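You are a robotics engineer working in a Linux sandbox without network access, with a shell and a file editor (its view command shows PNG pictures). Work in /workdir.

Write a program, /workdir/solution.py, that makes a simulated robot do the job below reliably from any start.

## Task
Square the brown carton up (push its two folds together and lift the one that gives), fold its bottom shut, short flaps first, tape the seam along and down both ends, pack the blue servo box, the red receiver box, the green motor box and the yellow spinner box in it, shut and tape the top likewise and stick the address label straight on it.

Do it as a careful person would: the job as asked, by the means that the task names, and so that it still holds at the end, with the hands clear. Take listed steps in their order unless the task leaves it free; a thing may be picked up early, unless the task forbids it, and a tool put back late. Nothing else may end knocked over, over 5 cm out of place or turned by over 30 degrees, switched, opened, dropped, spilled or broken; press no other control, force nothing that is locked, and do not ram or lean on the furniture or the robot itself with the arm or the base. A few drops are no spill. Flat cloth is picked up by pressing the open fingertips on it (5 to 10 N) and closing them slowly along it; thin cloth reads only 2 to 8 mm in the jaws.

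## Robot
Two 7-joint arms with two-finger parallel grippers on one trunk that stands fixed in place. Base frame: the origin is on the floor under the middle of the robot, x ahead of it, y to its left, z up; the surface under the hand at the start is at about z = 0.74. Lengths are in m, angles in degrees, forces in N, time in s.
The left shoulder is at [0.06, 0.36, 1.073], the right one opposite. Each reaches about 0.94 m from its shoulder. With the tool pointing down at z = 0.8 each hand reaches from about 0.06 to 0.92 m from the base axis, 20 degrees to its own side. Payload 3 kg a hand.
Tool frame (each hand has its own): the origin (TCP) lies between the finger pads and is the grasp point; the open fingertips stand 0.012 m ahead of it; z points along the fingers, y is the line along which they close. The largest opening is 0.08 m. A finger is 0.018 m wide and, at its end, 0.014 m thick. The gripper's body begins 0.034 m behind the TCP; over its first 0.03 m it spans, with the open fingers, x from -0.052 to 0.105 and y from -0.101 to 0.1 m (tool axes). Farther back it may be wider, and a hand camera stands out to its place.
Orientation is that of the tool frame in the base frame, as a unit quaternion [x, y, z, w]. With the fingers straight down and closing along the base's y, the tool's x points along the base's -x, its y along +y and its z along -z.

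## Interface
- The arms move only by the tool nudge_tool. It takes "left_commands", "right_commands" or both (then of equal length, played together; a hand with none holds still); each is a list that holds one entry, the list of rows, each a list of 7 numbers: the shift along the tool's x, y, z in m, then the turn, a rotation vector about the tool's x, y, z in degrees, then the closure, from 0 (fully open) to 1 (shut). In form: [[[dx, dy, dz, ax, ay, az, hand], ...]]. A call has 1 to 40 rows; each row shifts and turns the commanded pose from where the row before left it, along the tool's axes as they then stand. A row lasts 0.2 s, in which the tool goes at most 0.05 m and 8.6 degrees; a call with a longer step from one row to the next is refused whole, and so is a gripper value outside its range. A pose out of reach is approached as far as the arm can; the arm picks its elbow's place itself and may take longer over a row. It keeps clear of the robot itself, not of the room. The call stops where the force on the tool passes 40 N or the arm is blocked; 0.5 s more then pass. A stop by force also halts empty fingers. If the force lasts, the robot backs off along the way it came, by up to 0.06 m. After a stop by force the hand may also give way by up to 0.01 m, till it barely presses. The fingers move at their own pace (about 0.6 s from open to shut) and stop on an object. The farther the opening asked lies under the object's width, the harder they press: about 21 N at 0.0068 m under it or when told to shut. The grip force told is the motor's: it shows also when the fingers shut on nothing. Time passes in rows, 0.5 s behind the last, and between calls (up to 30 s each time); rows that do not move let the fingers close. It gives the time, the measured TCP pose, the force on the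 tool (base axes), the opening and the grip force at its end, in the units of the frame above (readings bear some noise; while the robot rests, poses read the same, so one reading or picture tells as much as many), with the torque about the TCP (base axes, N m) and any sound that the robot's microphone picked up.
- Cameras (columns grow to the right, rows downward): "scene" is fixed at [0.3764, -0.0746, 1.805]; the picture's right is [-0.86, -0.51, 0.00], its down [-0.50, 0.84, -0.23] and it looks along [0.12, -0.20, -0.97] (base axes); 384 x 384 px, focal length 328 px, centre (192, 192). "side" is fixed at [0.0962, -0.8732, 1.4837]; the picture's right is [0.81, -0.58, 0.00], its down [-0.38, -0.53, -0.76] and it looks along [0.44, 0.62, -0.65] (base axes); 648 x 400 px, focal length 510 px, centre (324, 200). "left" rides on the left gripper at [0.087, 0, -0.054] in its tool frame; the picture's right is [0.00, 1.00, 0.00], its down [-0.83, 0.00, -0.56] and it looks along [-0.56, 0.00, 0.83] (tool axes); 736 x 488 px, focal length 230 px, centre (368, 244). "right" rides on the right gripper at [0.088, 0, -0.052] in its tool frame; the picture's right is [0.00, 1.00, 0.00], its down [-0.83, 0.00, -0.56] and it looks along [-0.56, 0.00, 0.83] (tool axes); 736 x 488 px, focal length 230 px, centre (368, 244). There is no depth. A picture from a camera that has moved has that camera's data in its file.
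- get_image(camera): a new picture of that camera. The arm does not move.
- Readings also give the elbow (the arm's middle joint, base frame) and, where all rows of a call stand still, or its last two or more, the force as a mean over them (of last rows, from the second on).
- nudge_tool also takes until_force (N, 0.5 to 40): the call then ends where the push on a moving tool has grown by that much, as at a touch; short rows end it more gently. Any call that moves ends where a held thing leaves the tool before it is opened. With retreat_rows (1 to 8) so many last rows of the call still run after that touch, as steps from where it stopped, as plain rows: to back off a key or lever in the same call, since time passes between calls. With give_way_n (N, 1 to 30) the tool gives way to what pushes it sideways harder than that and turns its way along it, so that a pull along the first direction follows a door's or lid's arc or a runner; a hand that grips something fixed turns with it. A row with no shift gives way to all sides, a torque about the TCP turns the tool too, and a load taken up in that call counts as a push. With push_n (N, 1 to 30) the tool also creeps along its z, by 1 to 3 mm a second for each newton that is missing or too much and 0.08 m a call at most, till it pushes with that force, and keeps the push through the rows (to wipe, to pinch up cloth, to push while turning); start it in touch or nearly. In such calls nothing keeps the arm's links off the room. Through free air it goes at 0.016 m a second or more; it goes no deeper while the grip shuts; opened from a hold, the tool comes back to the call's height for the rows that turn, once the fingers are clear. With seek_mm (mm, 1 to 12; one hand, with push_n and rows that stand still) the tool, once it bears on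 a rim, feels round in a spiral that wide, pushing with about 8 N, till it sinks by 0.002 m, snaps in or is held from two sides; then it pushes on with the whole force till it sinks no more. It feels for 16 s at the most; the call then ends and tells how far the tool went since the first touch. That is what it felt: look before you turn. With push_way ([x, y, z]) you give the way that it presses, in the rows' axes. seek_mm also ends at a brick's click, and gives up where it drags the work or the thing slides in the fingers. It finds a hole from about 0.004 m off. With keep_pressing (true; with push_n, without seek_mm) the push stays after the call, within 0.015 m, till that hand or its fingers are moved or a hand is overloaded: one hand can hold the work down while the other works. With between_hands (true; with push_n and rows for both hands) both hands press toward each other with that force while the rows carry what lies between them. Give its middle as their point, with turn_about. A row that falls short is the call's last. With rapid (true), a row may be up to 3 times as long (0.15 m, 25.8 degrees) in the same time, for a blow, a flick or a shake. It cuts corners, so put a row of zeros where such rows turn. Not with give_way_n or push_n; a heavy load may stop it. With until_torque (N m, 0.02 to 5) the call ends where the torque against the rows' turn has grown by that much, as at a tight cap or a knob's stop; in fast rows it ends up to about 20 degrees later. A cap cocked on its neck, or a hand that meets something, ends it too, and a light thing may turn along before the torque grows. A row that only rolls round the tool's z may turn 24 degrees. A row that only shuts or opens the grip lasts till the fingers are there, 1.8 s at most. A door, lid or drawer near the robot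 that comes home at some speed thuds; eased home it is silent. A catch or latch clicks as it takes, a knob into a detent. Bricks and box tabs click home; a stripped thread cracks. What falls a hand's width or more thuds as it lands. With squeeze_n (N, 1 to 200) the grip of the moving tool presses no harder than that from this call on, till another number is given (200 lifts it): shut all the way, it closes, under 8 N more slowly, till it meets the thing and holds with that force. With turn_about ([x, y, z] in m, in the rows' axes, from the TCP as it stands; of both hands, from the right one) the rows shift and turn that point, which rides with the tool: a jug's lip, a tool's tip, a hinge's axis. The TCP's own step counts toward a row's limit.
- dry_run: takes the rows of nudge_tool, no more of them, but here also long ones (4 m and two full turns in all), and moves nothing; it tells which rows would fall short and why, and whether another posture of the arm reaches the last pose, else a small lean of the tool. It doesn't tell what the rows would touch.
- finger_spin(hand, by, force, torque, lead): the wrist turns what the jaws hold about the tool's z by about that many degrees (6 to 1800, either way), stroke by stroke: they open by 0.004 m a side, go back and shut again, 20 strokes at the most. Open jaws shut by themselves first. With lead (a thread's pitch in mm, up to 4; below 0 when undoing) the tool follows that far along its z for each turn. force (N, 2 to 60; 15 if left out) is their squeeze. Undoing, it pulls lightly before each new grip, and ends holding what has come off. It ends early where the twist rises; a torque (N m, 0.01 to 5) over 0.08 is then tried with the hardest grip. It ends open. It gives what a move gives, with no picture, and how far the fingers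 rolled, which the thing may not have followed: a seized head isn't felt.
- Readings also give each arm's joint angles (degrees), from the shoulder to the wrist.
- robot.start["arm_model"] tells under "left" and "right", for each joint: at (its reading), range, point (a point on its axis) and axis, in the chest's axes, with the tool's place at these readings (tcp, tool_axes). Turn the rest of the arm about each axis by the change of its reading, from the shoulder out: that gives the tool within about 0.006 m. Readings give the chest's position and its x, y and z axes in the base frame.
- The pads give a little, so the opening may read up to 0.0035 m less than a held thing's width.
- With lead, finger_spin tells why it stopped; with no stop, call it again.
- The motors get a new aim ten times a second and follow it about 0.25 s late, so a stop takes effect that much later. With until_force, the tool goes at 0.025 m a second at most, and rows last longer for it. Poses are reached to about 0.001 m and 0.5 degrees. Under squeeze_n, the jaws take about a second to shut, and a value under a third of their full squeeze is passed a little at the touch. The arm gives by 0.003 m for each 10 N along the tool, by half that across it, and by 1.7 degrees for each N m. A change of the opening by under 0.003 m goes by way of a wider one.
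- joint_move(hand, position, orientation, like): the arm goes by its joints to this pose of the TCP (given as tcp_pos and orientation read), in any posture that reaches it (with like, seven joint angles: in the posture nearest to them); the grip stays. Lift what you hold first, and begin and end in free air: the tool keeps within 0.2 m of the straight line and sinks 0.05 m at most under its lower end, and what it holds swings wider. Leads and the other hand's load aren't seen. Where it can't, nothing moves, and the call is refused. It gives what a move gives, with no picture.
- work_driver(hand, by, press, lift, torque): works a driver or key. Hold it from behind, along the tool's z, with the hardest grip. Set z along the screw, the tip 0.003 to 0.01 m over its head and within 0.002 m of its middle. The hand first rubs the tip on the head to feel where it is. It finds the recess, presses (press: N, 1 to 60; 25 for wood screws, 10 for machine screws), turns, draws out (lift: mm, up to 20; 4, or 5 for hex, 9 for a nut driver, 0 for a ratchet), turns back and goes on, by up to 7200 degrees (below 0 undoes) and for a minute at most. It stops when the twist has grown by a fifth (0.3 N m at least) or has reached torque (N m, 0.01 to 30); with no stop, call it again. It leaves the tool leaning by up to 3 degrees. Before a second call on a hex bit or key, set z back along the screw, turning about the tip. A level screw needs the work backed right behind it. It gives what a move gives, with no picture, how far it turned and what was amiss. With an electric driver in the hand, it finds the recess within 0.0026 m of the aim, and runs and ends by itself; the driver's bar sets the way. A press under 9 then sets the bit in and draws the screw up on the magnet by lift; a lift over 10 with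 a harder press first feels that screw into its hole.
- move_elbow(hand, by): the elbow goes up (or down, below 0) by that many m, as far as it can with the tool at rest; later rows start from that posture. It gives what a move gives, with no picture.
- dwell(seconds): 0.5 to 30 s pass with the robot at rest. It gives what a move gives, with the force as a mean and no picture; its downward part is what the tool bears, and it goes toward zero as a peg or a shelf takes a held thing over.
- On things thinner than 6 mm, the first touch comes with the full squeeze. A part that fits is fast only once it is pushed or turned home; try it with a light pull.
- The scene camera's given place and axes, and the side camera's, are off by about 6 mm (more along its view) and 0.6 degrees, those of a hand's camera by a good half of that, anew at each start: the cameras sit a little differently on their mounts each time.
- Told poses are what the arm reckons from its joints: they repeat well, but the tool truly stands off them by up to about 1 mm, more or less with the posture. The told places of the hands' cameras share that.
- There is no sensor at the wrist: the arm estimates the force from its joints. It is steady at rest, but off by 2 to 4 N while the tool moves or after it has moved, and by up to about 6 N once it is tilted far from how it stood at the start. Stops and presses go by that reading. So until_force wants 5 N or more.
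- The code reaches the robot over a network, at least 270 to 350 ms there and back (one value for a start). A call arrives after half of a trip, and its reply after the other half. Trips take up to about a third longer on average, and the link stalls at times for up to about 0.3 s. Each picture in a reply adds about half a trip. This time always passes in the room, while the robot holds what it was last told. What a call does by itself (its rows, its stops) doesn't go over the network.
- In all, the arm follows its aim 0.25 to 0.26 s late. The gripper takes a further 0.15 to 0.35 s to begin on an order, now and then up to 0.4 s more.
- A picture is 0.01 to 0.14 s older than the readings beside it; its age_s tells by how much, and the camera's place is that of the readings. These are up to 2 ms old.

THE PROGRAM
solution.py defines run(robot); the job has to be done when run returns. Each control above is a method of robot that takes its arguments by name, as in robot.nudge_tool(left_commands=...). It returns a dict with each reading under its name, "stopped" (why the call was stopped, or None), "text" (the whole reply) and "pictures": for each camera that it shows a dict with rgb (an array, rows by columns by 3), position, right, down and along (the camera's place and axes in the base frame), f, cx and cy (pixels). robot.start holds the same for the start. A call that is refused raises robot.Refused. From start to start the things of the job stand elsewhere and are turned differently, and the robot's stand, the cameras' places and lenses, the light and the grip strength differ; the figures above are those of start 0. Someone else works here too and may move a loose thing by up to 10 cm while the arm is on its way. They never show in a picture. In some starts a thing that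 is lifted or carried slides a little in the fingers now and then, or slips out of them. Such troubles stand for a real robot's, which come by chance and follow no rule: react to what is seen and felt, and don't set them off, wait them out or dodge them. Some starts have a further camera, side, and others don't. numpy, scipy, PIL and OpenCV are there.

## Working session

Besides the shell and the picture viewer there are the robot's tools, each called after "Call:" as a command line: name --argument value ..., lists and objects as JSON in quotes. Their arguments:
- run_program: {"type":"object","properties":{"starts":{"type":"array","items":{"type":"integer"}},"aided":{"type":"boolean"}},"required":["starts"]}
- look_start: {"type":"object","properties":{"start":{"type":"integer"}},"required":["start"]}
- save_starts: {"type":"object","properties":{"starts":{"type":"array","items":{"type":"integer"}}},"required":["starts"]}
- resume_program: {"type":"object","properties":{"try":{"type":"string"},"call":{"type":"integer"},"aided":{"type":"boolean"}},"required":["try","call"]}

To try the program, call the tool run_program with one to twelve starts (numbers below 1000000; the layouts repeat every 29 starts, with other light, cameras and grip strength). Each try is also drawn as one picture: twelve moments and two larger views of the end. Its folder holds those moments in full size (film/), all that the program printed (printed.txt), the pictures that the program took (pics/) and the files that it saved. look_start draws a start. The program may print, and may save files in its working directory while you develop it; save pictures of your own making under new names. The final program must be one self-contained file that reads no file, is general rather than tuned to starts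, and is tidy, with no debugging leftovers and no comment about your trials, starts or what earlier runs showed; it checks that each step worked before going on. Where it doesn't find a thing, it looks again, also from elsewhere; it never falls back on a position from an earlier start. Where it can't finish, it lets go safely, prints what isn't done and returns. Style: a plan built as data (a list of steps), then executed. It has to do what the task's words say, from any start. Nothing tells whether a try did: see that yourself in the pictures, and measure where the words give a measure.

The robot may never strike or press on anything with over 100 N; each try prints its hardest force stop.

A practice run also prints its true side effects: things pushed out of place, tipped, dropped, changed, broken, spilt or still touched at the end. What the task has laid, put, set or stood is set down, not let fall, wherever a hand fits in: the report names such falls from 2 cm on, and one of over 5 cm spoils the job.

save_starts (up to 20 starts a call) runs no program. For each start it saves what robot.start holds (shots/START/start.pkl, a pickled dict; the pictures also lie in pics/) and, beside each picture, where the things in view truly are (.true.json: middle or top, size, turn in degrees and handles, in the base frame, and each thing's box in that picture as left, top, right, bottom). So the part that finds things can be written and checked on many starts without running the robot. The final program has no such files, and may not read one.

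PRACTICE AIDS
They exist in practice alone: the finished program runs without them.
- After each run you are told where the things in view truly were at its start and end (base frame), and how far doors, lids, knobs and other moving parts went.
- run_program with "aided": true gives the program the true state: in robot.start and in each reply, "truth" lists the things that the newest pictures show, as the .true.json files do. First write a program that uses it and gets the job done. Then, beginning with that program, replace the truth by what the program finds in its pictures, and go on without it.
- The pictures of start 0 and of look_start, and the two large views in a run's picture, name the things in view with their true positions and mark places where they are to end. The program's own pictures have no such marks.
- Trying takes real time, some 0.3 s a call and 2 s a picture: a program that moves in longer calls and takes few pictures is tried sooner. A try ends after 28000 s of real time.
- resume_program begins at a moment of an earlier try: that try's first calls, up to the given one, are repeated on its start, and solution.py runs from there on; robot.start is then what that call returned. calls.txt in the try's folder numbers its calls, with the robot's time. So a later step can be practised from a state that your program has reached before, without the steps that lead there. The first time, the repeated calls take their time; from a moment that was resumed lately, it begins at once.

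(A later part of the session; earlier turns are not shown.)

```bash
cd /workdir; cat src/p6_job.py
```

```text
# ---------------------------------------------------------------- the job

# Where the hands wait, and the arms' joint angles there.
PARK = {"left": (vec(0.35, 0.35, 1.1), DOWN), "right": (vec(0.45, -0.62, 1.1), DOWN)}
POSTURE = {"left": (0, -50, 0, 157, 0, 74, 0), "right": (-33, -15, 0, 130, 0, 65, -33)}
# For taping the right shoulder is turned, to keep clear of the gun's handle. For labelling the elbow is up, clear of the left arm.
GUN_POSTURE = (0, -18, -31, 130, -10, 65, -26)
LABEL_POSTURE = (-8, 25, 16, 100, 0, 105, 100)

# Opening the flat carton: the raised wall's angle and how far each hand pushes its fold in. The fold gives only if it is
# pushed at its crease, so each new attempt pushes at another height.
OPENING = [(2, 0.012), (8, 0.012), (14, 0.008), (20, 0.005), (26, 0.003), (31, 0.002), (36, 0.002)]
CREASE_HEIGHTS = (0, -0.0017, 0.0017)

# The tape gun's way, in stretches. Each has the roller's stations as (x beyond the carton's end, z over its top, pitch),
# a pace, and perhaps the push (x, z) with which the carton should bear the roller at its end.
# Up the far end the roller dabs the tape on, since the grip yields under a steady push in that direction.
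DABS = [station for z in (-0.044, -0.031, -0.018, -0.005) for station in [(0.009, z - 0.001, 112)] + [(0.002, z, 112)] * 4]
UP_FAR_END = [
    ([(0.03, 0.045, 102), (0.021, 0, 108), (0.019, -0.05, 112)], 0.015, None),
    (DABS, 0.003, None),
    ([(0.004, 0.012, 112), (0.003, 0.019, 108), (-0.006, 0.019, 97), (-0.008, 0.012, 95)], 0.003, (0, 2)),
    ([(-0.014, 0.008, 93)], 0.003, (0, 8)),
    ([(-0.034, 0.008, 89)], 0.005, (0, 8)),
    ([(-0.068, 0.008, 85)], 0.006, (0, 8)),
]
DOWN_NEAR_END = [
    ([(-0.105, 0.008, 83)], 0.008, (0, 8)),
    ([(-0.062, 0.008, 80)], 0.008, (0, 8)),
    ([(-0.025, 0.008, 72), (0.002, 0.008, 62)], 0.008, None),
    ([(0.016, 0.008, 55), (0.015, -0.003, 20), (0.007, -0.005, 20)], 0.004, (-6, 0)),
    ([(0.007, -0.017, 20)], 0.004, (-6, 0)),
    ([(0.007, -0.044, 20)], 0.006, None),
    ([(0.018, -0.05, 25), (0.02, -0.05, 55), (0.064, -0.05, 55)], 0.005, None),
    ([(0.074, 0.05, 62)], 0.02, None),
]
GUN_STIFFNESS = 2000

# Where the left camera looks at the carton from, as (x, y, height over it); the right one stands opposite.
SIDE_VIEWS = (-0.08, 0.2, 0.17), (0.05, 0.22, 0.26)


class Roller:
    """Leads the held tape gun over the carton. Its slide along the handle is felt, its slide across is seen."""

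    def __init__(self, arms, eyes, carton):
        self.arms, self.eyes, self.carton = arms, eyes, carton
        self.handle = (block(*GUN_HANDLE) - GUN_GRASP - Z * GRASP_OFFSET) @ DOWN
        self.slide, self.first, self.rest = np.zeros(3), np.zeros(3), None
        self.see_slide()
        self.first, self.slide = self.slide, np.zeros(3)

    def see_slide(self):
        require(self.arms.width("right") > 0.01, "the tape gun slipped out")
        turns = self.slide[2] + vec(0, 5, -5, 10, -10, 15, -15)
        slide, support = self.eyes.slide_of(*self.eyes.look("right"), "red", self.handle, Z, turns)
        if support > 0.82:
            self.slide[1:] = (slide - self.first)[1:]

    def run(self, stretches, end):
        arms, site, top = self.arms, self.carton.site, self.carton.top()
        for stations, pace, push in stretches:
            self.see_slide()
            way = placed(site, [taping(end * (LENGTH + x), top + z, pitch) for x, z, pitch in stations])
            arms.go("right", *(allow_for(self.slide, pose) for pose in way), pace=pace, degrees=3.5)
            self.rest = arms.force("right") if self.rest is None else self.rest
            if push:
                wanted = vec(push[0], 0, push[1])
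                missing = (wanted - arms.force("right") + self.rest) @ unit(wanted)
                self.slide[0] = np.clip(self.slide[0] + missing / GUN_STIFFNESS, -0.02, 0.012)


class Job:
    def __init__(self, robot):
        self.arms = Arms(robot)
        self.eyes = Eyes(robot, self.arms)
        self.stages, self.sites, self.packed = stages(), {}, {}
        self.bench = self.carton = self.doubted = self.sought = self.gun_home = None
        self.laden, self.put_down = (), None
        self.crease_heights = itertools.cycle(CREASE_HEIGHTS)

    # ---- getting about, and looking

    def ceiling(self):
        """The height at which a hand passes over everything."""
        return max(TABLE + 0.115, np.vstack(self.carton.pieces())[:, 2].max() + 0.03) if self.carton else TABLE + 0.16

    def reach(self, site, left=None, right=None, opening=0.0):
        """Take the empty hands over everything to poses of a site's frame. A hand without a pose gets out of the way."""
        poses = {hand: pose for hand, pose in zip(HANDS, (left, right)) if pose and hand not in self.laden}
        self.arms.opening.update({hand: width for hand, width in zip(HANDS, np.broadcast_to(opening, 2)) if hand in poses})
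        self.arms.travel(self.ceiling() + 0.1 * bool(self.laden), **{**PARK, **dict(zip(poses, placed(site, poses.values())))})
        self.arms.settle()

    def park(self, *hands, posture=None):
        """Take empty hands to where they wait, and undo what their arms have wound up."""
        for hand in hands:
            with contextlib.suppress(OutOfReach):
                self.arms.travel(self.ceiling() + 0.06, **{hand: PARK[hand]}, tries=1)
            self.arms.take_posture(hand, PARK[hand], posture or POSTURE[hand])

    def look_from(self, **views):
        self.reach((0, 0, 0), **{hand: within_reach(hand, pose) for hand, pose in views.items()}, opening=0.08)
        return self.eyes.look(*(hand for hand in views if hand not in self.laden))

    def look_over(self, site, height, aside=0.13):
        """Two pictures of a place, by the nearer hand."""
        hand = "left" if site[1] > -0.22 else "right"
        views = placed((*site[:2], 0), [facing(-aside, y, height, TABLE) for y in (-0.05, 0.05)])
        return [picture for pose in views for picture in self.look_from(**{hand: pose})]

    def hidden(self, pictures, *things):
        for picture, thing in itertools.product(pictures, things):
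            picture.hide(thing.pieces())
        return pictures

    def locate(self, name, pictures, finder, *hiding, enough=0.5, otherwise=None):
        """Find a thing in the pictures, and look closer if they leave a doubt."""
        thing, support = finder(self.hidden(pictures, *hiding))
        if support < enough:
            closer = self.hidden(self.look_over(thing.site, max(self.ceiling() + 0.1, 1.0)), *hiding)
            thing, support = likeliest([(thing, min(support, 0.4)), finder(closer), finder(pictures + closer)])
        require(support > 0.35 or otherwise, f"the {name} isn't found")
        return thing if support > 0.35 else otherwise

    def take_stock(self):
        """Find everything that is still on the table."""
        pictures = self.eyes.survey(self.ceiling())
        bench = self.bench = self.bench or Bench(*table_edges(pictures), leaflet_foot(pictures))
        self.carton = self.carton or self.locate("carton", pictures, lambda seen: find_flat(seen, bench))
        tall = [self.carton] * (self.carton.middle is not None)
        bench.feeder = bench.feeder or self.locate("label", pictures, lambda seen: find_feeder(seen, bench), *tall)
        bench.gun = self.locate("tape gun", pictures, lambda seen: find_gun(seen, bench), *tall, otherwise=self.gun_home)
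        for name in BOXES:
            if name not in self.packed:
                self.locate_box(name, self.hidden(pictures, bench.gun))

    def locate_box(self, name, pictures):
        """A box stands on the table, unless it has fallen into the carton or onto something."""
        bench, (x, y, _) = self.bench, self.carton.site
        box, support = find_box(pictures, name, bench.area(), [TABLE])
        if support < 0.5 and self.carton.middle == ON_BOTTOM:
            bases = [FLOOR] + [other.base + other.size[2] for other in self.packed.values()]
            inside, more = find_box(self.look_over(self.carton.site, 1.04, 0.04), name, (x - 0.1, x + 0.1, y - 0.07, y + 0.07), bases)
            if more > max(support, 0.25):
                self.packed[name] = inside
                bench.boxes.pop(name, None)
                return
        strayed = name == self.sought or (name in bench.boxes and math.dist(box.site[:2], bench.boxes[name].site[:2]) > 0.012)
        if support < 0.5 or strayed:
            bases, region = TABLE + vec(0, 0.02, 0.04, 0.075, 0.115), np.add(bench.area(), (-0.02, 0, 0, 0.05))
            box = self.locate(f"{name} box", pictures, lambda seen: find_box(seen, name, region, bases), bench.gun, enough=1.1)
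        bench.boxes[name] = box

    def see_carton(self):
        """Look at the carton from two sides and take its site and angles from the pictures, which are given back."""
        corners, pictures = np.vstack(self.carton.pieces()), []
        middle, top = (corners.min(axis=0) + corners.max(axis=0)) / 2, corners[:, 2].max()
        for x, y, above in SIDE_VIEWS:
            height, target = max(top, TABLE + 0.1) + above, max(top - 0.04, TABLE)
            pair = placed((*middle[:2], 0), [facing(x, y, height, target), facing(-x, -y, height, target)])
            pictures += self.look_from(**dict(zip(HANDS, pair)))
            carton, support = self.carton.seek(pictures)
            if support > 0.52 and len(pictures) > 1:
                break
        require(support > 0.4, "the carton isn't found")
        self.carton = carton
        return pictures

    def confirm_carton(self, *hands):
        """A last look from close by; gives the carton's site. A doubt that a full look has cleared isn't raised again."""
        carton, doubted = self.carton, self.doubted
        found, support = carton.fitted(self.eyes.look(*hands), carton.values(), 4, reaches=(20, 12, 8, 5, 4, 3))
        if support > 0.4 and gap(found.site, carton.site) < 0.019:
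            return found.site
        self.doubted = carton.site
        require(doubted is not None and gap(doubted, carton.site) < 0.005, "the carton seems to have moved")
        return carton.site

    # ---- the boxes

    def home_in(self, name, hand, kind, shape, site, pose_at, distances):
        """Bring a hand nearer to a thing in stages, with a look at each. Gives the thing's site."""
        for distance in distances:
            seen, support = fit(self.eyes.look(hand), kind, standing(lambda: shape), site, (0.006, 0.006, 5))
            require(support > 0.2 and gap(seen, site) < 0.016, f"the {name} isn't where it was")
            site = seen
            self.arms.go(hand, backed(pose_at(site), distance), **({"pace": 0.03} if distance else {"until_force": 10}))
        require(agree(self.arms.pose(hand), pose_at(site), 0.005, 6), f"the hand met something at the {name}")
        return site

    def pick(self, name, grasp):
        """Take a box up. Gives its corners in the tool's frame. A grasp that fails is remembered as a miss."""
        arms, box, hand = self.arms, self.bench.boxes[name], grasp.hand
        self.sought = name
        self.bench.misses.append((hand, box.pose(grasp, grasp.askew)))
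        self.reach((0, 0, 0), **{hand: backed(box.pose(grasp, grasp.askew), 0.075)}, opening=box.opening(grasp))
        box.site = self.home_in(f"{name} box", hand, name, box_shape(box.size, box.base), box.site,
                                lambda site: Box(site, box.size, box.base).pose(grasp, grasp.askew), (0.03, 0))
        require(-0.0065 < arms.grip(hand, 0) - box.width(grasp) < 0.0035 + 0.0004 * abs(grasp.askew), f"the {name} box isn't gripped")
        self.bench.misses.pop()
        pose = arms.aim[hand]
        self.laden, self.put_down = (hand,), lambda: self.put_back(hand, pose)
        arms.go(hand, moved(backed(pose, 0.04), Z * 0.005), pace=0.02)
        p, R = box.pose(grasp)
        return (box.corners() - p) @ R

    def bring(self, name, hand, pose):
        """Carry a box over everything to the hand's pose."""
        self.arms.travel(self.ceiling() + self.bench.boxes[name].size[2] - 0.004, **{hand: pose})
        require(self.arms.width(hand) > 0.01, f"the {name} box slipped out")

    def set_down(self, hand, pose):
        """Lower the box from over the pose till it stands, and let it go."""
        arms = self.arms
        arms.go(hand, moved(pose, Z * 0.025), pace=0.025)
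        arms.go(hand, moved(pose, Z * -0.002), until_force=8, pace=0.005)
        width = arms.width(hand)
        arms.grip(hand, min(width + 0.012, 0.08) if width > 0.01 else 0.06)
        self.laden, self.put_down = (), None
        arms.shift(hand, Z * 0.06, pace=0.015)

    def put_back(self, hand, pose):
        if self.arms.width(hand) > 0.01:
            self.arms.travel(self.ceiling() + 0.05, **{hand: moved(pose, Z * 0.04)})
            self.set_down(hand, pose)

    def put_aside(self, name, busy, carton):
        """Move a box out of the busy points, to where it can be taken from beside the carton's solids."""
        bench, box = self.bench, self.bench.boxes[name]
        grasp = bench.best_grasp(box, bench.solids(name) + self.carton.solids())
        there = bench.spot_for(name, grasp, busy, carton)
        pose = standing_on(self.pick(name, grasp), there.pose(grasp)[1], there)
        self.bring(name, grasp.hand, moved(pose, Z * 0.045))
        self.set_down(grasp.hand, pose)
        self.check_box(name, grasp.hand, there)
        bench.boxes[name] = there

    def check_box(self, name, hand, there):
        shape = box_shape(there.size, there.base)
        site, support = fit(self.eyes.look(hand), name, standing(lambda: shape), there.site, (0.006, 0.006, 5))
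        require(support > 0.22 and gap(site, there.site) < 0.035, f"the {name} box doesn't stand where it was put")
        there.site, self.sought = site, None

    def choose_sites(self):
        """Where to work. Gives the points that the work takes up."""
        self.sites = {name: stage.best_site(self.bench) for name, stage in self.stages.items() if name != "label"}
        lying, site = self.stages["lying"], self.carton.site
        if gap(site, self.sites["lying"]) < 0.012 or lying.cost(self.bench, site) < lying.cost(self.bench, self.sites["lying"]) + 0.03:
            self.sites["lying"] = site
        swept = [at(between_site, filled(tube_shape(2))) for between_site in self.bench.slide(site, self.sites["lying"])]
        return thinned(np.vstack([at(site, self.stages[name].points) for name, site in self.sites.items()] + swept))

    def make_room(self):
        """Put aside the boxes that are in the way of the work, or couldn't be got at beside the open carton."""
        if self.carton.angles[0] > 15:
            return
        bench, busy = self.bench, self.choose_sites()
        carton = Carton(self.sites["top up"], ON_BOTTOM, (-45, -20, -75, -75)).solids()
        waiting = [name for name, box in bench.boxes.items() if clearance(busy, box.solids()) < ELBOW_ROOM
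                   or bench.packing_grasp(box, bench.solids(name) + carton).shortfall > 0.004]
< truncated lines 264-487 >
        self.carton.angles[2:] = -60
        self.see_carton()
        require(max(self.carton.angles[2:]) < -40, "the long flaps didn't stay spread")

    def bend_short_flaps(self, folding, ends, hold):
        """Top up: the left hand holds the carton down while the right one bends each short flap to its angle."""
        arms, site = self.arms, self.carton.site
        self.reach(site, left=on_rim(0.09), opening=0 if folding else 0.08)
        self.confirm_carton("left")
        arms.move(left=placed(site, [on_rim(0.008)]), pace=0.02)
        arms.move(left=placed(site, [on_rim(-0.007)]), pace=0.004)
        arms.opening["right"] = 0
        for inward, angle, end in zip((X, -X), self.carton.angles, ends):
            first = angle - 10 if folding else angle + 6
            start = on_short_flap(inward, first, folding, 0.005)
            arms.travel(self.ceiling(), right=placed(site, [moved(start, Z * 0.04)])[0])
            arms.move(right=placed(site, [start] + [on_short_flap(inward, a, folding) for a in ramp(first, end, 5)]), pace=0.02)
            arms.wait(hold)
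            back = [on_short_flap(inward, a, folding) for a in ramp(end, 85 if folding else -15, 7)]
            arms.move(right=placed(site, back + [moved(back[-1], Z * 0.06)]))
        arms.move(left=placed(site, [on_rim(0.04)]), pace=0.02)

    def spread_short_flaps(self):
        self.bend_short_flaps(False, (-75, -25), 0.5)
        self.carton.angles[:2] = -35, -10
        self.see_carton()
        require(max(self.carton.angles[:2]) < 3, "the short flaps didn't stay spread")

    def fold_top_short_flaps(self):
        self.see_carton()
        self.bend_short_flaps(True, (155, 155), 4)
        self.carton.angles[:2] = 88
        self.see_carton()
        require(min(self.carton.angles[:2]) > 60, "the short flaps didn't stay down")

    # ---- tape and label

    def grip_gun(self, *hold):
        """Close the right hand on the gun's handle. A grasp that fails is remembered as a miss."""
        arms, gun = self.arms, self.bench.gun
        self.park("right", posture=GUN_POSTURE)
        self.bench.misses.append(("right", gun.grasp(*hold)))
        arms.opening["right"] = GUN_OPENING
        arms.travel(self.ceiling(), right=backed(gun.grasp(*hold), 0.16))
        self.bench.gun = Gun(self.home_in("tape gun", "right", "gun", gun_shape(*gun.lie), gun.site,
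                                          lambda site: Gun(site, gun.lie).grasp(*hold), (0.06, 0)), gun.lie)
        require(abs(arms.grip("right", 0) - (0.031 if gun.quarter % 2 else 0.021)) < 0.006, "the tape gun isn't gripped")
        self.bench.misses.pop()
        return self.bench.gun

    def take_gun(self, backward=0):
        """Its place is kept in mind till it lies there again."""
        gun = self.grip_gun(backward)
        self.gun_home = self.gun_home or gun
        self.laden, self.put_down = ("right",), lambda: self.lay_gun(gun, backward)

    def leave_gun(self, there):
        self.arms.grip("right", GUN_OPENING)
        self.bench.gun, self.laden, self.put_down = there, (), None
        self.arms.go("right", backed(self.arms.aim["right"], 0.15), pace=0.015)

    def drag_gun(self, hold):
        """Draw a gun that is hemmed in out into the open."""
        self.grip_gun(*hold)
        way = self.bench.gun_drag(hold, self.carton.solids())
        require(not self.arms.go("right", *(gun.grasp(*hold) for gun in way), degrees=3, until_force=15), "the tape gun is caught")
        self.leave_gun(way[-1])

    def carry_gun(self, goal, load):
        arms = self.arms
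        arms.go("right", *self.bench.gun_way(arms.aim["right"], goal, load, self.carton.solids()), pace=0.03, degrees=6)
        require(arms.width("right") > 0.01, "the tape gun slipped out")

    def lay_gun(self, there, backward=0):
        arms, pose = self.arms, there.grasp(backward)
        if arms.width("right") < 0.01:
            return
        self.carry_gun(moved(pose, Z * 0.03), there.load(backward))
        arms.go("right", pose, pace=0.005, until_force=10)
        require(arms.width("right") > 0.01, "the tape gun slipped out")
        self.gun_home = None if there is self.gun_home else self.gun_home
        self.leave_gun(there)

    def regrip_gun(self, backward):
        """Hang the gun in the left hand, which turns it, and take it again the proper way."""
        arms, gun = self.arms, self.bench.gun
        twist = 90 + 90 * gun.quarter
        self.carry_gun(moved(hanging_gun(backward), Z * gun.out), gun.load(backward))
        arms.opening["left"] = 0.05
        arms.travel(HANDOVER[2] + 0.135, left=on_hanging_gun(90, 0.045))
        require(not arms.go("left", on_hanging_gun(90), until_force=8), "the left hand met the tape gun")
        require(arms.grip("left", 0) > 0.014, "the left hand missed the tape gun")
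        self.laden, self.put_down = ("left",), lambda: self.lower("left")
        arms.grip("right", 0.07)
        arms.shift("right", Y * -0.085, pace=0.02)
        arms.move([on_hanging_gun(angle) for angle in np.linspace(90, twist, 13)],
                  [hanging_gun(angle, 0.085) for angle in np.linspace(backward, 0, 13)])
        require(not arms.go("right", hanging_gun(0), until_force=8), "the right hand met the tape gun")
        require(arms.grip("right", 0) > 0.014, "the tape gun slipped out")
        self.laden, self.put_down = ("right",), lambda: self.lay_gun(self.gun_home)
        arms.grip("left", 0.05)
        arms.shift("left", Z * 0.045, vec(0, 0.2, 0.045))

    def fetch_gun(self):
        """If the gun has slipped out of the hand, bring it back to its place."""
        bench, gun, carton = self.bench, self.bench.gun, self.carton.solids()
        if not self.gun_home or (not gun.quarter and gap(gun.middle(), self.gun_home.middle()) < 0.025):
            return
        self.park("left")
        least, hold = bench.gun_hold(gun, carton, itertools.product((0, 180), (0, 0.04, 0.075), (0, -15, 15, -30, 30)))
        if bench.gun_hold(gun, carton)[0] > least + 0.003:
            self.drag_gun(hold)
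        _, (backward,) = bench.gun_hold(bench.gun, carton)
        self.take_gun(backward)
        if backward or gun.quarter:
            self.regrip_gun(backward)
        self.lay_gun(self.gun_home)

    def hold_shut(self):
        """Shut the long flaps and leave the left hand on them. Gives the carton's site, which that may have changed."""
        arms, site, top = self.arms, self.carton.site, self.carton.top()
        self.shut_long_flaps(0.065)
        arms.shift("left", Z * 0.009)
        arms.opening["left"] = 0.024
        arms.move(left=placed(site, [over_seam(top, 0.007)]), pace=0.012)
        arms.move(left=placed(site, [over_seam(top, -0.005)]), pace=0.004)
        arms.shift("right", Z * 0.03)
        self.carton.angles[:], arms.opening["right"] = 90, 0.08
        arms.travel(self.ceiling(), right=within_reach("right", placed(site, [facing(0.05, -0.22, top + 0.2, top - 0.04)])[0]))
        seen = self.confirm_carton("right")
        self.carton.site = seen if gap(seen, site) > 0.004 else site
        return self.carton.site

    def tape(self, stage):
        """The left hand holds the flaps shut; the gun runs up the far end, along the seam and down the near end."""
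        arms, top = self.arms, self.carton.top()
        if min(self.carton.angles[2:]) > 70 and self.is_taped():
            return
        self.fetch_gun()
        self.shift_carton(stage)
        site = self.hold_shut()
        self.take_gun()
        roller = Roller(arms, self.eyes, self.carton)
        self.carry_gun(placed(site, [taping(LENGTH + 0.03, top + 0.045, 102)])[0], self.gun_home.load())
        roller.run(UP_FAR_END, 1)
        arms.move(left=placed(site, [over_seam(top, 0.045), moved(over_seam(top, 0.065), Y * 0.08)]), pace=0.02)
        arms.opening["left"] = 0
        arms.move(left=placed(site, [beside_seam(top, 0.05, 0.03), beside_seam(top, 0.01)]), pace=0.02)
        arms.move(left=placed(site, [beside_seam(top, -0.005)]), pace=0.005)
        roller.run(DOWN_NEAR_END, -1)
        arms.move(left=placed(site, [beside_seam(top, 0.03, 0.02), beside_seam(top, 0.15, 0.15)]), pace=0.02)
        self.lay_gun(self.gun_home)
        self.see_carton()
        require(self.is_taped(), "the tape doesn't cover the seam and both ends")

    def is_taped(self):
        views = zip(HANDS, placed(self.carton.site, at_ends(self.carton.top())))
        seam, *ends = tape_cover([self.look_from(**{hand: pose})[0] for hand, pose in views], self.carton)
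        return seam > 0.9 and min(ends) > 0.75

    def take_label(self):
        arms, feeder = self.arms, self.bench.feeder
        hand = np.vstack([hand_points(pose, 0.03) for pose in placed(feeder.site, [at_label(ahead, 0.008) for ahead in (0, -0.025)])])
        self.shift_carton("label", lambda sites: np.array([
            12 * lack(0.008, clearance(hand, Carton(site, ON_BOTTOM, (90,) * 4).solids()[:1])) for site in sites]))
        self.park(*HANDS)
        self.reach(feeder.site, right=at_label(-0.03, 0.09), opening=0.032)
        site, support = find_label(self.eyes.look("right"), feeder.site)
        self.bench.feeder = feeder if support > 0.55 else None
        require(self.bench.feeder, "the label isn't where it was")
        arms.move(right=placed(site, [at_label(-0.025, 0.006)]), pace=0.02)
        arms.move(right=placed(site, [at_label(0, 0.006), at_label(0, 0.002)]), pace=0.005)
        arms.grip("right", 0)
        arms.move(right=placed(site, [at_label(-0.003, 0.02)]), pace=0.004)
        arms.move(right=placed(site, [at_label(-0.01, 0.1)]), pace=0.008)
        require(find_label(self.eyes.look("right"), site)[1] < 0.6, "the label didn't come off its feeder")
        self.laden = ("right",)

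    def stick_label(self):
        """Lay the label down from its free end on; the left fingers hold it while the right ones let go."""
        if not self.laden:
            return
        arms, site = self.arms, self.carton.site
        above = placed(site, [moved(laying(51), Z * 0.1)])[0]
        self.park("left")
        arms.travel(TABLE + 0.28, right=above, pace=0.025, degrees=6)
        arms.take_posture("right", above, LABEL_POSTURE)
        self.confirm_carton("right")
        arms.move(right=placed(site, [moved(laying(51), Z * 0.04)]), pace=0.015)
        arms.travel(self.ceiling(), left=placed(site, [at_held_label()])[0])
        slide, support = self.eyes.slide_of(*self.eyes.look("left", hiding=False), "paper", HELD_LABEL, X)
        require(support > 0.2, "the label isn't in the fingers")
        slide *= np.abs(slide / (0.004, 0.004, 2)).max() > 1

        def lay(poses, **options):
            arms.go("right", *(allow_for(slide, pose) for pose in placed(site, poses)), **options)

        lay([moved(laying(51), Z * 0.04)])
        lay([laying(a) for a in ramp(51, 13, 6)], pace=0.005)
        self.laden, arms.opening["left"] = (), 0
        arms.travel(self.ceiling(), left=placed(site, [moved(on_label(0.015, 0.05), Y * 0.1)])[0])
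        arms.move(left=placed(site, [on_label(0.015, 0.03)]), pace=0.02)
        arms.move(left=placed(site, [on_label(0.015, -0.003)]), pace=0.005)
        arms.grip("right", 0.012)
        lay([moved(laying(13, 50), vec(0.028, 0, 0.008))], pace=0.002, degrees=3)
        lay([moved(laying(13, 50), vec(0.035, 0, 0.06))], pace=0.008)
        arms.move(left=placed(site, [on_label(0.015, 0.025)]), pace=0.006)
        self.park("right")

    def press_label(self):
        """Press the label on, from its near end to its far one, and see that it lies flat and straight."""
        site = self.carton.site
        self.reach(site, left=on_label(0.05, 0.03))
        self.arms.move(left=placed(site, [on_label(along, up) for along in (0.05, 0.08, 0.1) for up in (0.025, -0.003, 0.025)]), pace=0.006)
        pictures = self.see_carton()
        label, support = find_label(pictures, beside(self.carton.site, LABEL_END[0] + LABEL[0] / 2, LABEL_END[1]), LABEL_END[2], 3)
        require(support > 0.5, "the label doesn't lie flat on the carton")
        require(abs(label[2] - self.carton.site[2]) < 6, "the label is askew")

    # ---- after a setback, and at the end

    def clear_hands(self):
        self.reach((0, 0, 0))

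    def draw_off(self, hands):
        arms = self.arms
        for hand in hands:
            if arms.opening[hand] == 0:
                arms.grip(hand, min(arms.width(hand) + 0.012, 0.08))
            with contextlib.suppress(OutOfReach):
                arms.go(hand, moved(backed(arms.aim[hand], 0.025), Z * 0.015), pace=0.01)
        self.park(*hands)

    def let_go(self):
        """Draw the hands off the work, and put down what they hold, unless it is the label."""
        laden = self.laden
        with contextlib.suppress(Trouble):
            self.arms.move(*([self.arms.aim[hand]] * 5 for hand in HANDS))
        self.draw_off([hand for hand in HANDS if hand not in laden])
        if self.put_down:
            self.put_down()
            self.laden, self.put_down = (), None
            self.draw_off(laden)

    def recover(self):
        """Let go, and look at everything anew."""
        self.let_go()
        if self.carton:
            self.see_carton()
        if self.carton and not self.laden:
            self.take_stock()


# After a setback, the work goes back by so many steps.
Step = namedtuple("Step", "name action arguments back", defaults=((), 0))

PLAN = [
    Step("find the things", Job.take_stock),
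    Step("make room", Job.make_room),
    Step("bring the flat carton into reach", Job.slide_carton, back=1),
    Step("push its folds together and lift the one that gives", Job.open_carton, back=2),
    Step("square it up", Job.square_up, back=3),
    Step("stand it bottom up", Job.stand_up),
    Step("fold the bottom's short flaps", Job.fold_bottom_short_flaps),
    Step("turn it lengthwise", Job.turn_lengthwise),
    Step("fold the bottom's long flaps", Job.fold_long_flaps),
    Step("tape the bottom", Job.tape, ["bottom up"]),
    Step("have the tape gun back in its place", Job.fetch_gun),
    Step("turn the carton over", Job.turn_over),
    Step("spread the top's long flaps", Job.spread_long_flaps),
    Step("spread the top's short flaps", Job.spread_short_flaps),
    Step("pack the blue servo box", Job.pack, ["blue"]),
    Step("pack the red receiver box", Job.pack, ["red"]),
    Step("pack the green motor box", Job.pack, ["green"]),
    Step("pack the yellow spinner box", Job.pack, ["yellow"]),
    Step("fold the top's short flaps", Job.fold_top_short_flaps),
    Step("fold the top's long flaps", Job.fold_long_flaps),
    Step("tape the top", Job.tape, ["top up"]),
    Step("take the label", Job.take_label),
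    Step("stick the label on", Job.stick_label),
    Step("press it on", Job.press_label),
    Step("leave the tape gun in its place", Job.fetch_gun),
    Step("clear the hands", Job.clear_hands),
]
```

```bash
cd /workdir; sed -n 260,490p src/p6_job.py
```

```text
        bench, busy = self.bench, self.choose_sites()
        carton = Carton(self.sites["top up"], ON_BOTTOM, (-45, -20, -75, -75)).solids()
        waiting = [name for name, box in bench.boxes.items() if clearance(busy, box.solids()) < ELBOW_ROOM
                   or bench.packing_grasp(box, bench.solids(name) + carton).shortfall > 0.004]
        while waiting:
            name = min(waiting, key=lambda n: bench.best_grasp(bench.boxes[n], bench.solids(n)).shortfall)
            waiting.remove(name)
            self.put_aside(name, busy, carton)

    def slot(self, box, grasp, side):
        """The box as it would stand at one side of the carton, on the floor or on a packed one; the hand's orientation."""
        offset = side * max(0.032, box.size[grasp.quarter % 2] / 2 + 0.004)
        site = beside(self.carton.site, 0, offset, -90 * (side + grasp.quarter))
        column = Box(site, (*box.size[:2], 0.2)).solids()
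        tops = [other.base + other.size[2] for other in self.packed.values() if clearance(filled([other.corners()]), column) < -0.006]
        there = Box(site, box.size, max([FLOOR] + tops))
        return there, there.pose(grasp._replace(tilt=PACKING_TILTS[0]))[1]

    def pack(self, name):
        if name in self.packed:
            return
        arms, bench, carton = self.arms, self.bench, self.carton.solids()
        if bench.packing_grasp(bench.boxes[name], bench.solids(name) + carton).shortfall > 0.005:
            self.put_aside(name, at(self.carton.site, self.stages["top up"].points), carton)
        box = bench.boxes[name]
        grasp = bench.packing_grasp(box, bench.solids(name) + carton)
        side, corners = min((1, -1), key=lambda side: self.slot(box, grasp, side)[0].base), self.pick(name, grasp)
        there, R = self.slot(box, grasp, side)
        self.bring(name, "right", (vec(*there.site[:2], 1.0), R))
        self.carton.site = self.confirm_carton("right")
        there, R = self.slot(box, grasp, side)
        pose = standing_on(corners, R, there)
        arms.go("right", moved(pose, Z * (0.92 - pose[0][2])))
        self.set_down("right", pose)
        arms.go("right", moved(pose, Z * (1.0 - pose[0][2])))
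        self.check_box(name, "right", there)
        self.packed[name] = there
        del bench.boxes[name]

    # ---- the carton

    def slide_carton(self):
        """Draw the flat carton under two fingertips to the place where it is opened."""
        self.see_carton()
        arms, start, goal = self.arms, self.carton.site, self.sites["lying"]
        if gap(start, goal) < 0.012 or self.carton.angles[0] > 15:
            return
        self.reach(start, right=on_flat(0.07), opening=0.08)
        self.confirm_carton("right")
        arms.move(right=placed(start, [on_flat(0.015)]))
        arms.move(right=placed(start, [on_flat(-0.004)]), pace=0.004)
        arms.move(right=[placed(site, [on_flat(-0.004)])[0] for site in self.bench.slide(start, goal)], pace=0.012, degrees=3)
        arms.shift("right", Z * 0.03, pace=0.01)
        self.carton.site = goal
        self.see_carton()
        self.make_room()
        require(gap(self.carton.site, self.sites["lying"]) < 0.012, "the flat carton didn't follow the fingers")

    def take_folds(self, pair):
        """Bring the hands from above and from outside to these poses at the lying carton's folds."""
        outside = [moved(pose, Y * out) for pose, out in zip(pair, (0.014, -0.018))]
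        self.reach(self.carton.site, *(moved(pose, Z * 0.1) for pose in outside), opening=(0, 0.08))
        self.confirm_carton(*HANDS)
        self.arms.pair(self.carton.site, [[moved(pose, Z * 0.008) for pose in outside]], pace=0.02)
        self.arms.pair(self.carton.site, [outside, pair], pace=0.003)

    def open_carton(self):
        """Push the folds together and lift the right one, so far that the carton stays half open."""
        if self.carton.angles[0] > 15:
            return
        arms, site, up = self.arms, self.carton.site, next(self.crease_heights)

        def folds(stations):
            return [(backstop(angle, inward), in_fold(angle, inward, up)) for angle, inward in stations]

        start = max(2, self.carton.angles[0] - 1)
        way = [(start, 0.002)] + [(max(angle, start), inward) for angle, inward in OPENING]
        self.take_folds(*folds(way[:1]))
        arms.pair(site, folds(way[1:3]), pace=0.0025)
        arms.pair(site, folds(way[3:]), pace=0.006)
        gave = (arms.force("left") - arms.force("right"))[1] / 2 < 13
        if gave:
            arms.pair(site, folds((angle, 0.002) for angle in ramp(40, 76, 4)), pace=0.006, degrees=3)
            arms.wait(3)
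        back = [(angle, 0.002) for angle in (ramp(72, 24, 4) if gave else ramp(30, 2, 4))]
        arms.pair(site, folds(back + [(back[-1][0], -0.012)]), pace=0.012)
        self.see_carton()
        require(self.carton.angles[0] > 15, "the fold didn't give")

    def square_up(self):
        """Lead the half-open carton's top over to the left, so far that it springs back square.

        The left hand stops its base till the right one presses on its top."""
        arms, site, first = self.arms, self.carton.site, min(self.carton.angles[0] - 1, 70)
        rising = [(backstop(a, 0.002, 0.0007), astride(a, np.interp(a, (60, 77), (0.008, 0.003)))) for a in ramp(first, 77, 4)]
        upright = beside(site, 0, -0.01)
        self.take_folds(rising[0])
        arms.pair(site, rising[1:], pace=0.008, degrees=3)
        arms.move(right=placed(upright, [astride(90, up) for up in (0.003, -0.001, -0.006)]), pace=0.008)
        arms.shift("left", at((0, 0, site[2]), (0, 0.04, 0.05)), at((0, 0, site[2]), (0, 0.14, 0.2)), pace=0.02)
        arms.move(right=placed(upright, [astride(a, np.interp(a, (100, 120), (-0.006, -0.003))) for a in ramp(90, 135, 2)]))
        arms.wait(3)
        back = [astride(a, np.interp(a, (80, 132), (0.008, 0))) for a in ramp(132, 80, 3)]
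        arms.move(right=placed(upright, back + [moved(back[-1], Z * 0.06)]))
        self.carton = Carton(upright, None, [88])
        self.see_carton()
        require(abs(self.carton.angles[0] - 90) < 6, "the carton isn't square")

    def stand_up(self):
        """Take the carton between both hands and tip it onto its top flaps."""
        if self.carton.middle is not None:
            return
        arms, (x, y, _) = self.arms, self.sites["bottom up"]
        site, goal = beside(self.carton.site, 0, -0.108 * cos(self.carton.angles[0])), vec(x, y, 0)
        z, half = TABLE + 0.108, LENGTH - 0.0017
        self.reach(site, *clamp(z + 0.12, LENGTH + 0.03, 35, 0))
        self.confirm_carton(*HANDS)
        arms.pair(site, [clamp(z, LENGTH + 0.03, 35, 0), clamp(z, LENGTH + 0.007, 35, 0)], pace=0.025)
        arms.pair(site, [clamp(z, half, 35, 0)], pace=0.004)
        arms.pair(site, [clamp(z + 0.03, half, 35, 0), clamp(z + 0.1, half, 10, 0)], pace=0.01, degrees=3)
        self.carry([(between_site, clamp(z + 0.1, half, 10, roll, roll / 6000))
                    for between_site, roll in zip(np.linspace(site, goal, 19), np.linspace(0, 90, 19))])
        arms.pair(goal, [clamp(ON_FLAPS + 0.02, half, 15, 90, 0.015)], pace=0.012)
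        arms.pair(goal, [clamp(ON_FLAPS, out, 15, 90, 0.015) for out in (half, LENGTH + 0.007, LENGTH + 0.04)], pace=0.004)
        self.carton = Carton((x, y, 90), ON_FLAPS, (0, 0, 0, 0))
        self.see_carton()

    def carry(self, stations, **options):
        """Move both hands, with the carton between them, through (site, pair of poses in its frame)."""
        self.laden, self.put_down = HANDS, lambda: self.lower(*HANDS)
        self.arms.move(*zip(*(placed(site, pair) for site, pair in stations)), **options)
        self.laden, self.put_down = (), None

    def lower(self, *hands):
        self.arms.move(**{hand: [moved(self.arms.aim[hand], Z * -0.18)] for hand in hands}, until_force=6)

    def fold_bottom_short_flaps(self):
        arms, site = self.arms, self.carton.site
        self.reach(site, *on_short_flaps(-25, 0.08), opening=0.08)
        self.confirm_carton(*HANDS)
        arms.pair(site, [on_short_flaps(a) for a in [*ramp(-25, 90, 10), *ramp(95, 155, 5)]])
        arms.wait(4)
        arms.pair(site, [on_short_flaps(a) for a in ramp(150, 60, 5)] + [on_short_flaps(60, 0.1)])
        self.carton.angles[:2] = 85
        self.see_carton()
        require(min(self.carton.angles[:2]) > 60, "the short flaps didn't stay down")

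    def turn_lengthwise(self):
        """Pinch a long flap and turn the carton, so that its seam will point away from the robot."""
        arms, site, goal = self.arms, self.carton.site, self.sites["bottom up"]
        if abs(site[2] - goal[2]) < 12:
            return
        self.reach(site, right=pinching(0.07), opening=0.04)
        self.confirm_carton("right")
        arms.move(right=placed(site, [pinching(0)]), pace=0.02)
        require(arms.grip("right", 0) > 0.0008, "the long flap isn't gripped")
        way = [placed(between_site, [pinching(0.004)])[0] for between_site in np.linspace(site, goal, 19)]
        arms.move(right=way + placed(goal, [pinching(0)]), pace=0.015)
        arms.grip("right", 0.032)
        arms.shift("right", Z * 0.06)
        self.carton.site = goal
        self.see_carton()
        require(abs(self.carton.site[2] - goal[2]) < 12, "the carton didn't turn")

    def shut_long_flaps(self, x=0.0):
        """Press one long flap down with each hand, so far beyond the carton's middle. Gives the site of that place."""
        site, middle, first = beside(self.carton.site, x, 0), self.carton.middle, min(*self.carton.angles[2:], 45) - 18
        outside = [moved(pose, Y * 0.012 * side) for pose, side in zip(on_long_flaps(middle, first), (1, -1))]
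        self.reach(site, *(moved(pose, Z * 0.08) for pose in outside))
        self.confirm_carton(*HANDS)
        self.arms.pair(site, [outside] + [on_long_flaps(middle, a) for a in ramp(first, 95, 5)], pace=0.03)
        return site

    def fold_long_flaps(self):
        site, middle = self.shut_long_flaps(), self.carton.middle
        self.arms.wait(6)
        way = [on_long_flaps(middle, a) for a in ramp(90, 30, 5)]
        self.arms.pair(site, way + [[moved(pose, Z * 0.06) for pose in way[-1]]])
        self.carton.angles[2:] = 45
        self.see_carton()
        require(min(self.carton.angles[2:]) > 25, "the long flaps didn't stay down")

    def shift_carton(self, stage, extra=lambda sites: 0):
        """If the carton stands badly for the next work, take it between both hands to a better site."""
        arms, stage, site = self.arms, self.stages[stage], self.carton.site
        goal = stage.best_site(self.bench, extra)
        if stage.cost(self.bench, site) + extra(site[None]) < stage.cost(self.bench, goal) + extra(goal[None]) + 0.035:
            return
        z, half = self.carton.middle + 0.015, WIDTH - 0.0012
        self.reach(site, *clamp(z + 0.15, WIDTH + 0.05, 40, 90))
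        self.confirm_carton(*HANDS)
        arms.pair(site, [clamp(z + 0.02, WIDTH + 0.03, 28, 90), clamp(z, WIDTH + 0.008, 28, 90)], pace=0.025)
        arms.pair(site, [clamp(z, half, 28, 90), clamp(z + 0.004, half, 28, 90)], pace=0.003)
        self.carry([(between_site, clamp(z + 0.004, half, 28, 90)) for between_site in np.linspace(site, goal, 6)], pace=0.008, degrees=2)
        arms.pair(goal, [clamp(z, half, 28, 90), clamp(z, WIDTH + 0.008, 28, 90)], pace=0.003)
        arms.pair(goal, [clamp(z + 0.02, WIDTH + 0.04, 28, 90), clamp(z + 0.15, WIDTH + 0.05, 45, 90)], pace=0.025)
        self.carton.site = goal
        self.see_carton()

    def turn_over(self):
        if self.carton.middle == ON_BOTTOM:
            return
        arms, site, goal = self.arms, self.carton.site, self.sites["top up"]
        z, end, half = ON_FLAPS - 0.015, ON_BOTTOM + 0.0155, WIDTH - 0.0012
        self.park("left")
        self.reach(site, *clamp(z + 0.2, WIDTH + 0.08, 70, 0))
        arms.pair(site, [clamp(z + 0.2, WIDTH + 0.08, 40, -45), clamp(z + 0.15, WIDTH + 0.04, 35, -90)])
        self.confirm_carton(*HANDS)
        arms.pair(site, [clamp(z, WIDTH + 0.022, 35, -90), clamp(z, WIDTH + 0.007, 35, -90)], pace=0.025)
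        arms.pair(site, [clamp(z, half, 35, -90)], pace=0.004)
        arms.pair(site, [clamp(z + 0.03, half, 35, -90), clamp(z + 0.11, half, 10, -90)], pace=0.01, degrees=3)
        self.carry([(between_site, clamp(z + 0.11, half, 10, roll))
                    for between_site, roll in zip(np.linspace(site, goal, 29), np.linspace(-90, 90, 29))])
        arms.pair(goal, [clamp(end + 0.08, half, 28, 90), clamp(end + 0.01, half, 28, 90)], pace=0.01, degrees=3)
        arms.pair(goal, [clamp(end, half, 28, 90), clamp(end, WIDTH + 0.007, 28, 90)], pace=0.004)
        arms.pair(goal, [clamp(end + 0.02, WIDTH + 0.04, 28, 90), clamp(end + 0.2, WIDTH + 0.06, 50, 90)], pace=0.02)
        self.carton = Carton(goal, ON_BOTTOM, (0, 0, 0, 0))
        self.see_carton()

    def spread_long_flaps(self):
        """Bend the long flaps outward, to make way for the hand."""
        arms, site = self.arms, self.carton.site
        first = max(self.carton.angles[2:]) + 8
        self.reach(site, *(moved(pose, Z * 0.06) for pose in in_long_flaps(first, 0.004)))
        self.confirm_carton(*HANDS)
        arms.pair(site, [in_long_flaps(first, 0.004)] + [in_long_flaps(a) for a in ramp(first, -125, 5)], pace=0.02)
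        arms.wait(2)
        arms.pair(site, [in_long_flaps(a) for a in ramp(-115, -55, 10)] + [[moved(pose, Z * 0.08) for pose in in_long_flaps(-55)]])
        self.carton.angles[2:] = -60
        self.see_carton()
        require(max(self.carton.angles[2:]) < -40, "the long flaps didn't stay spread")
```

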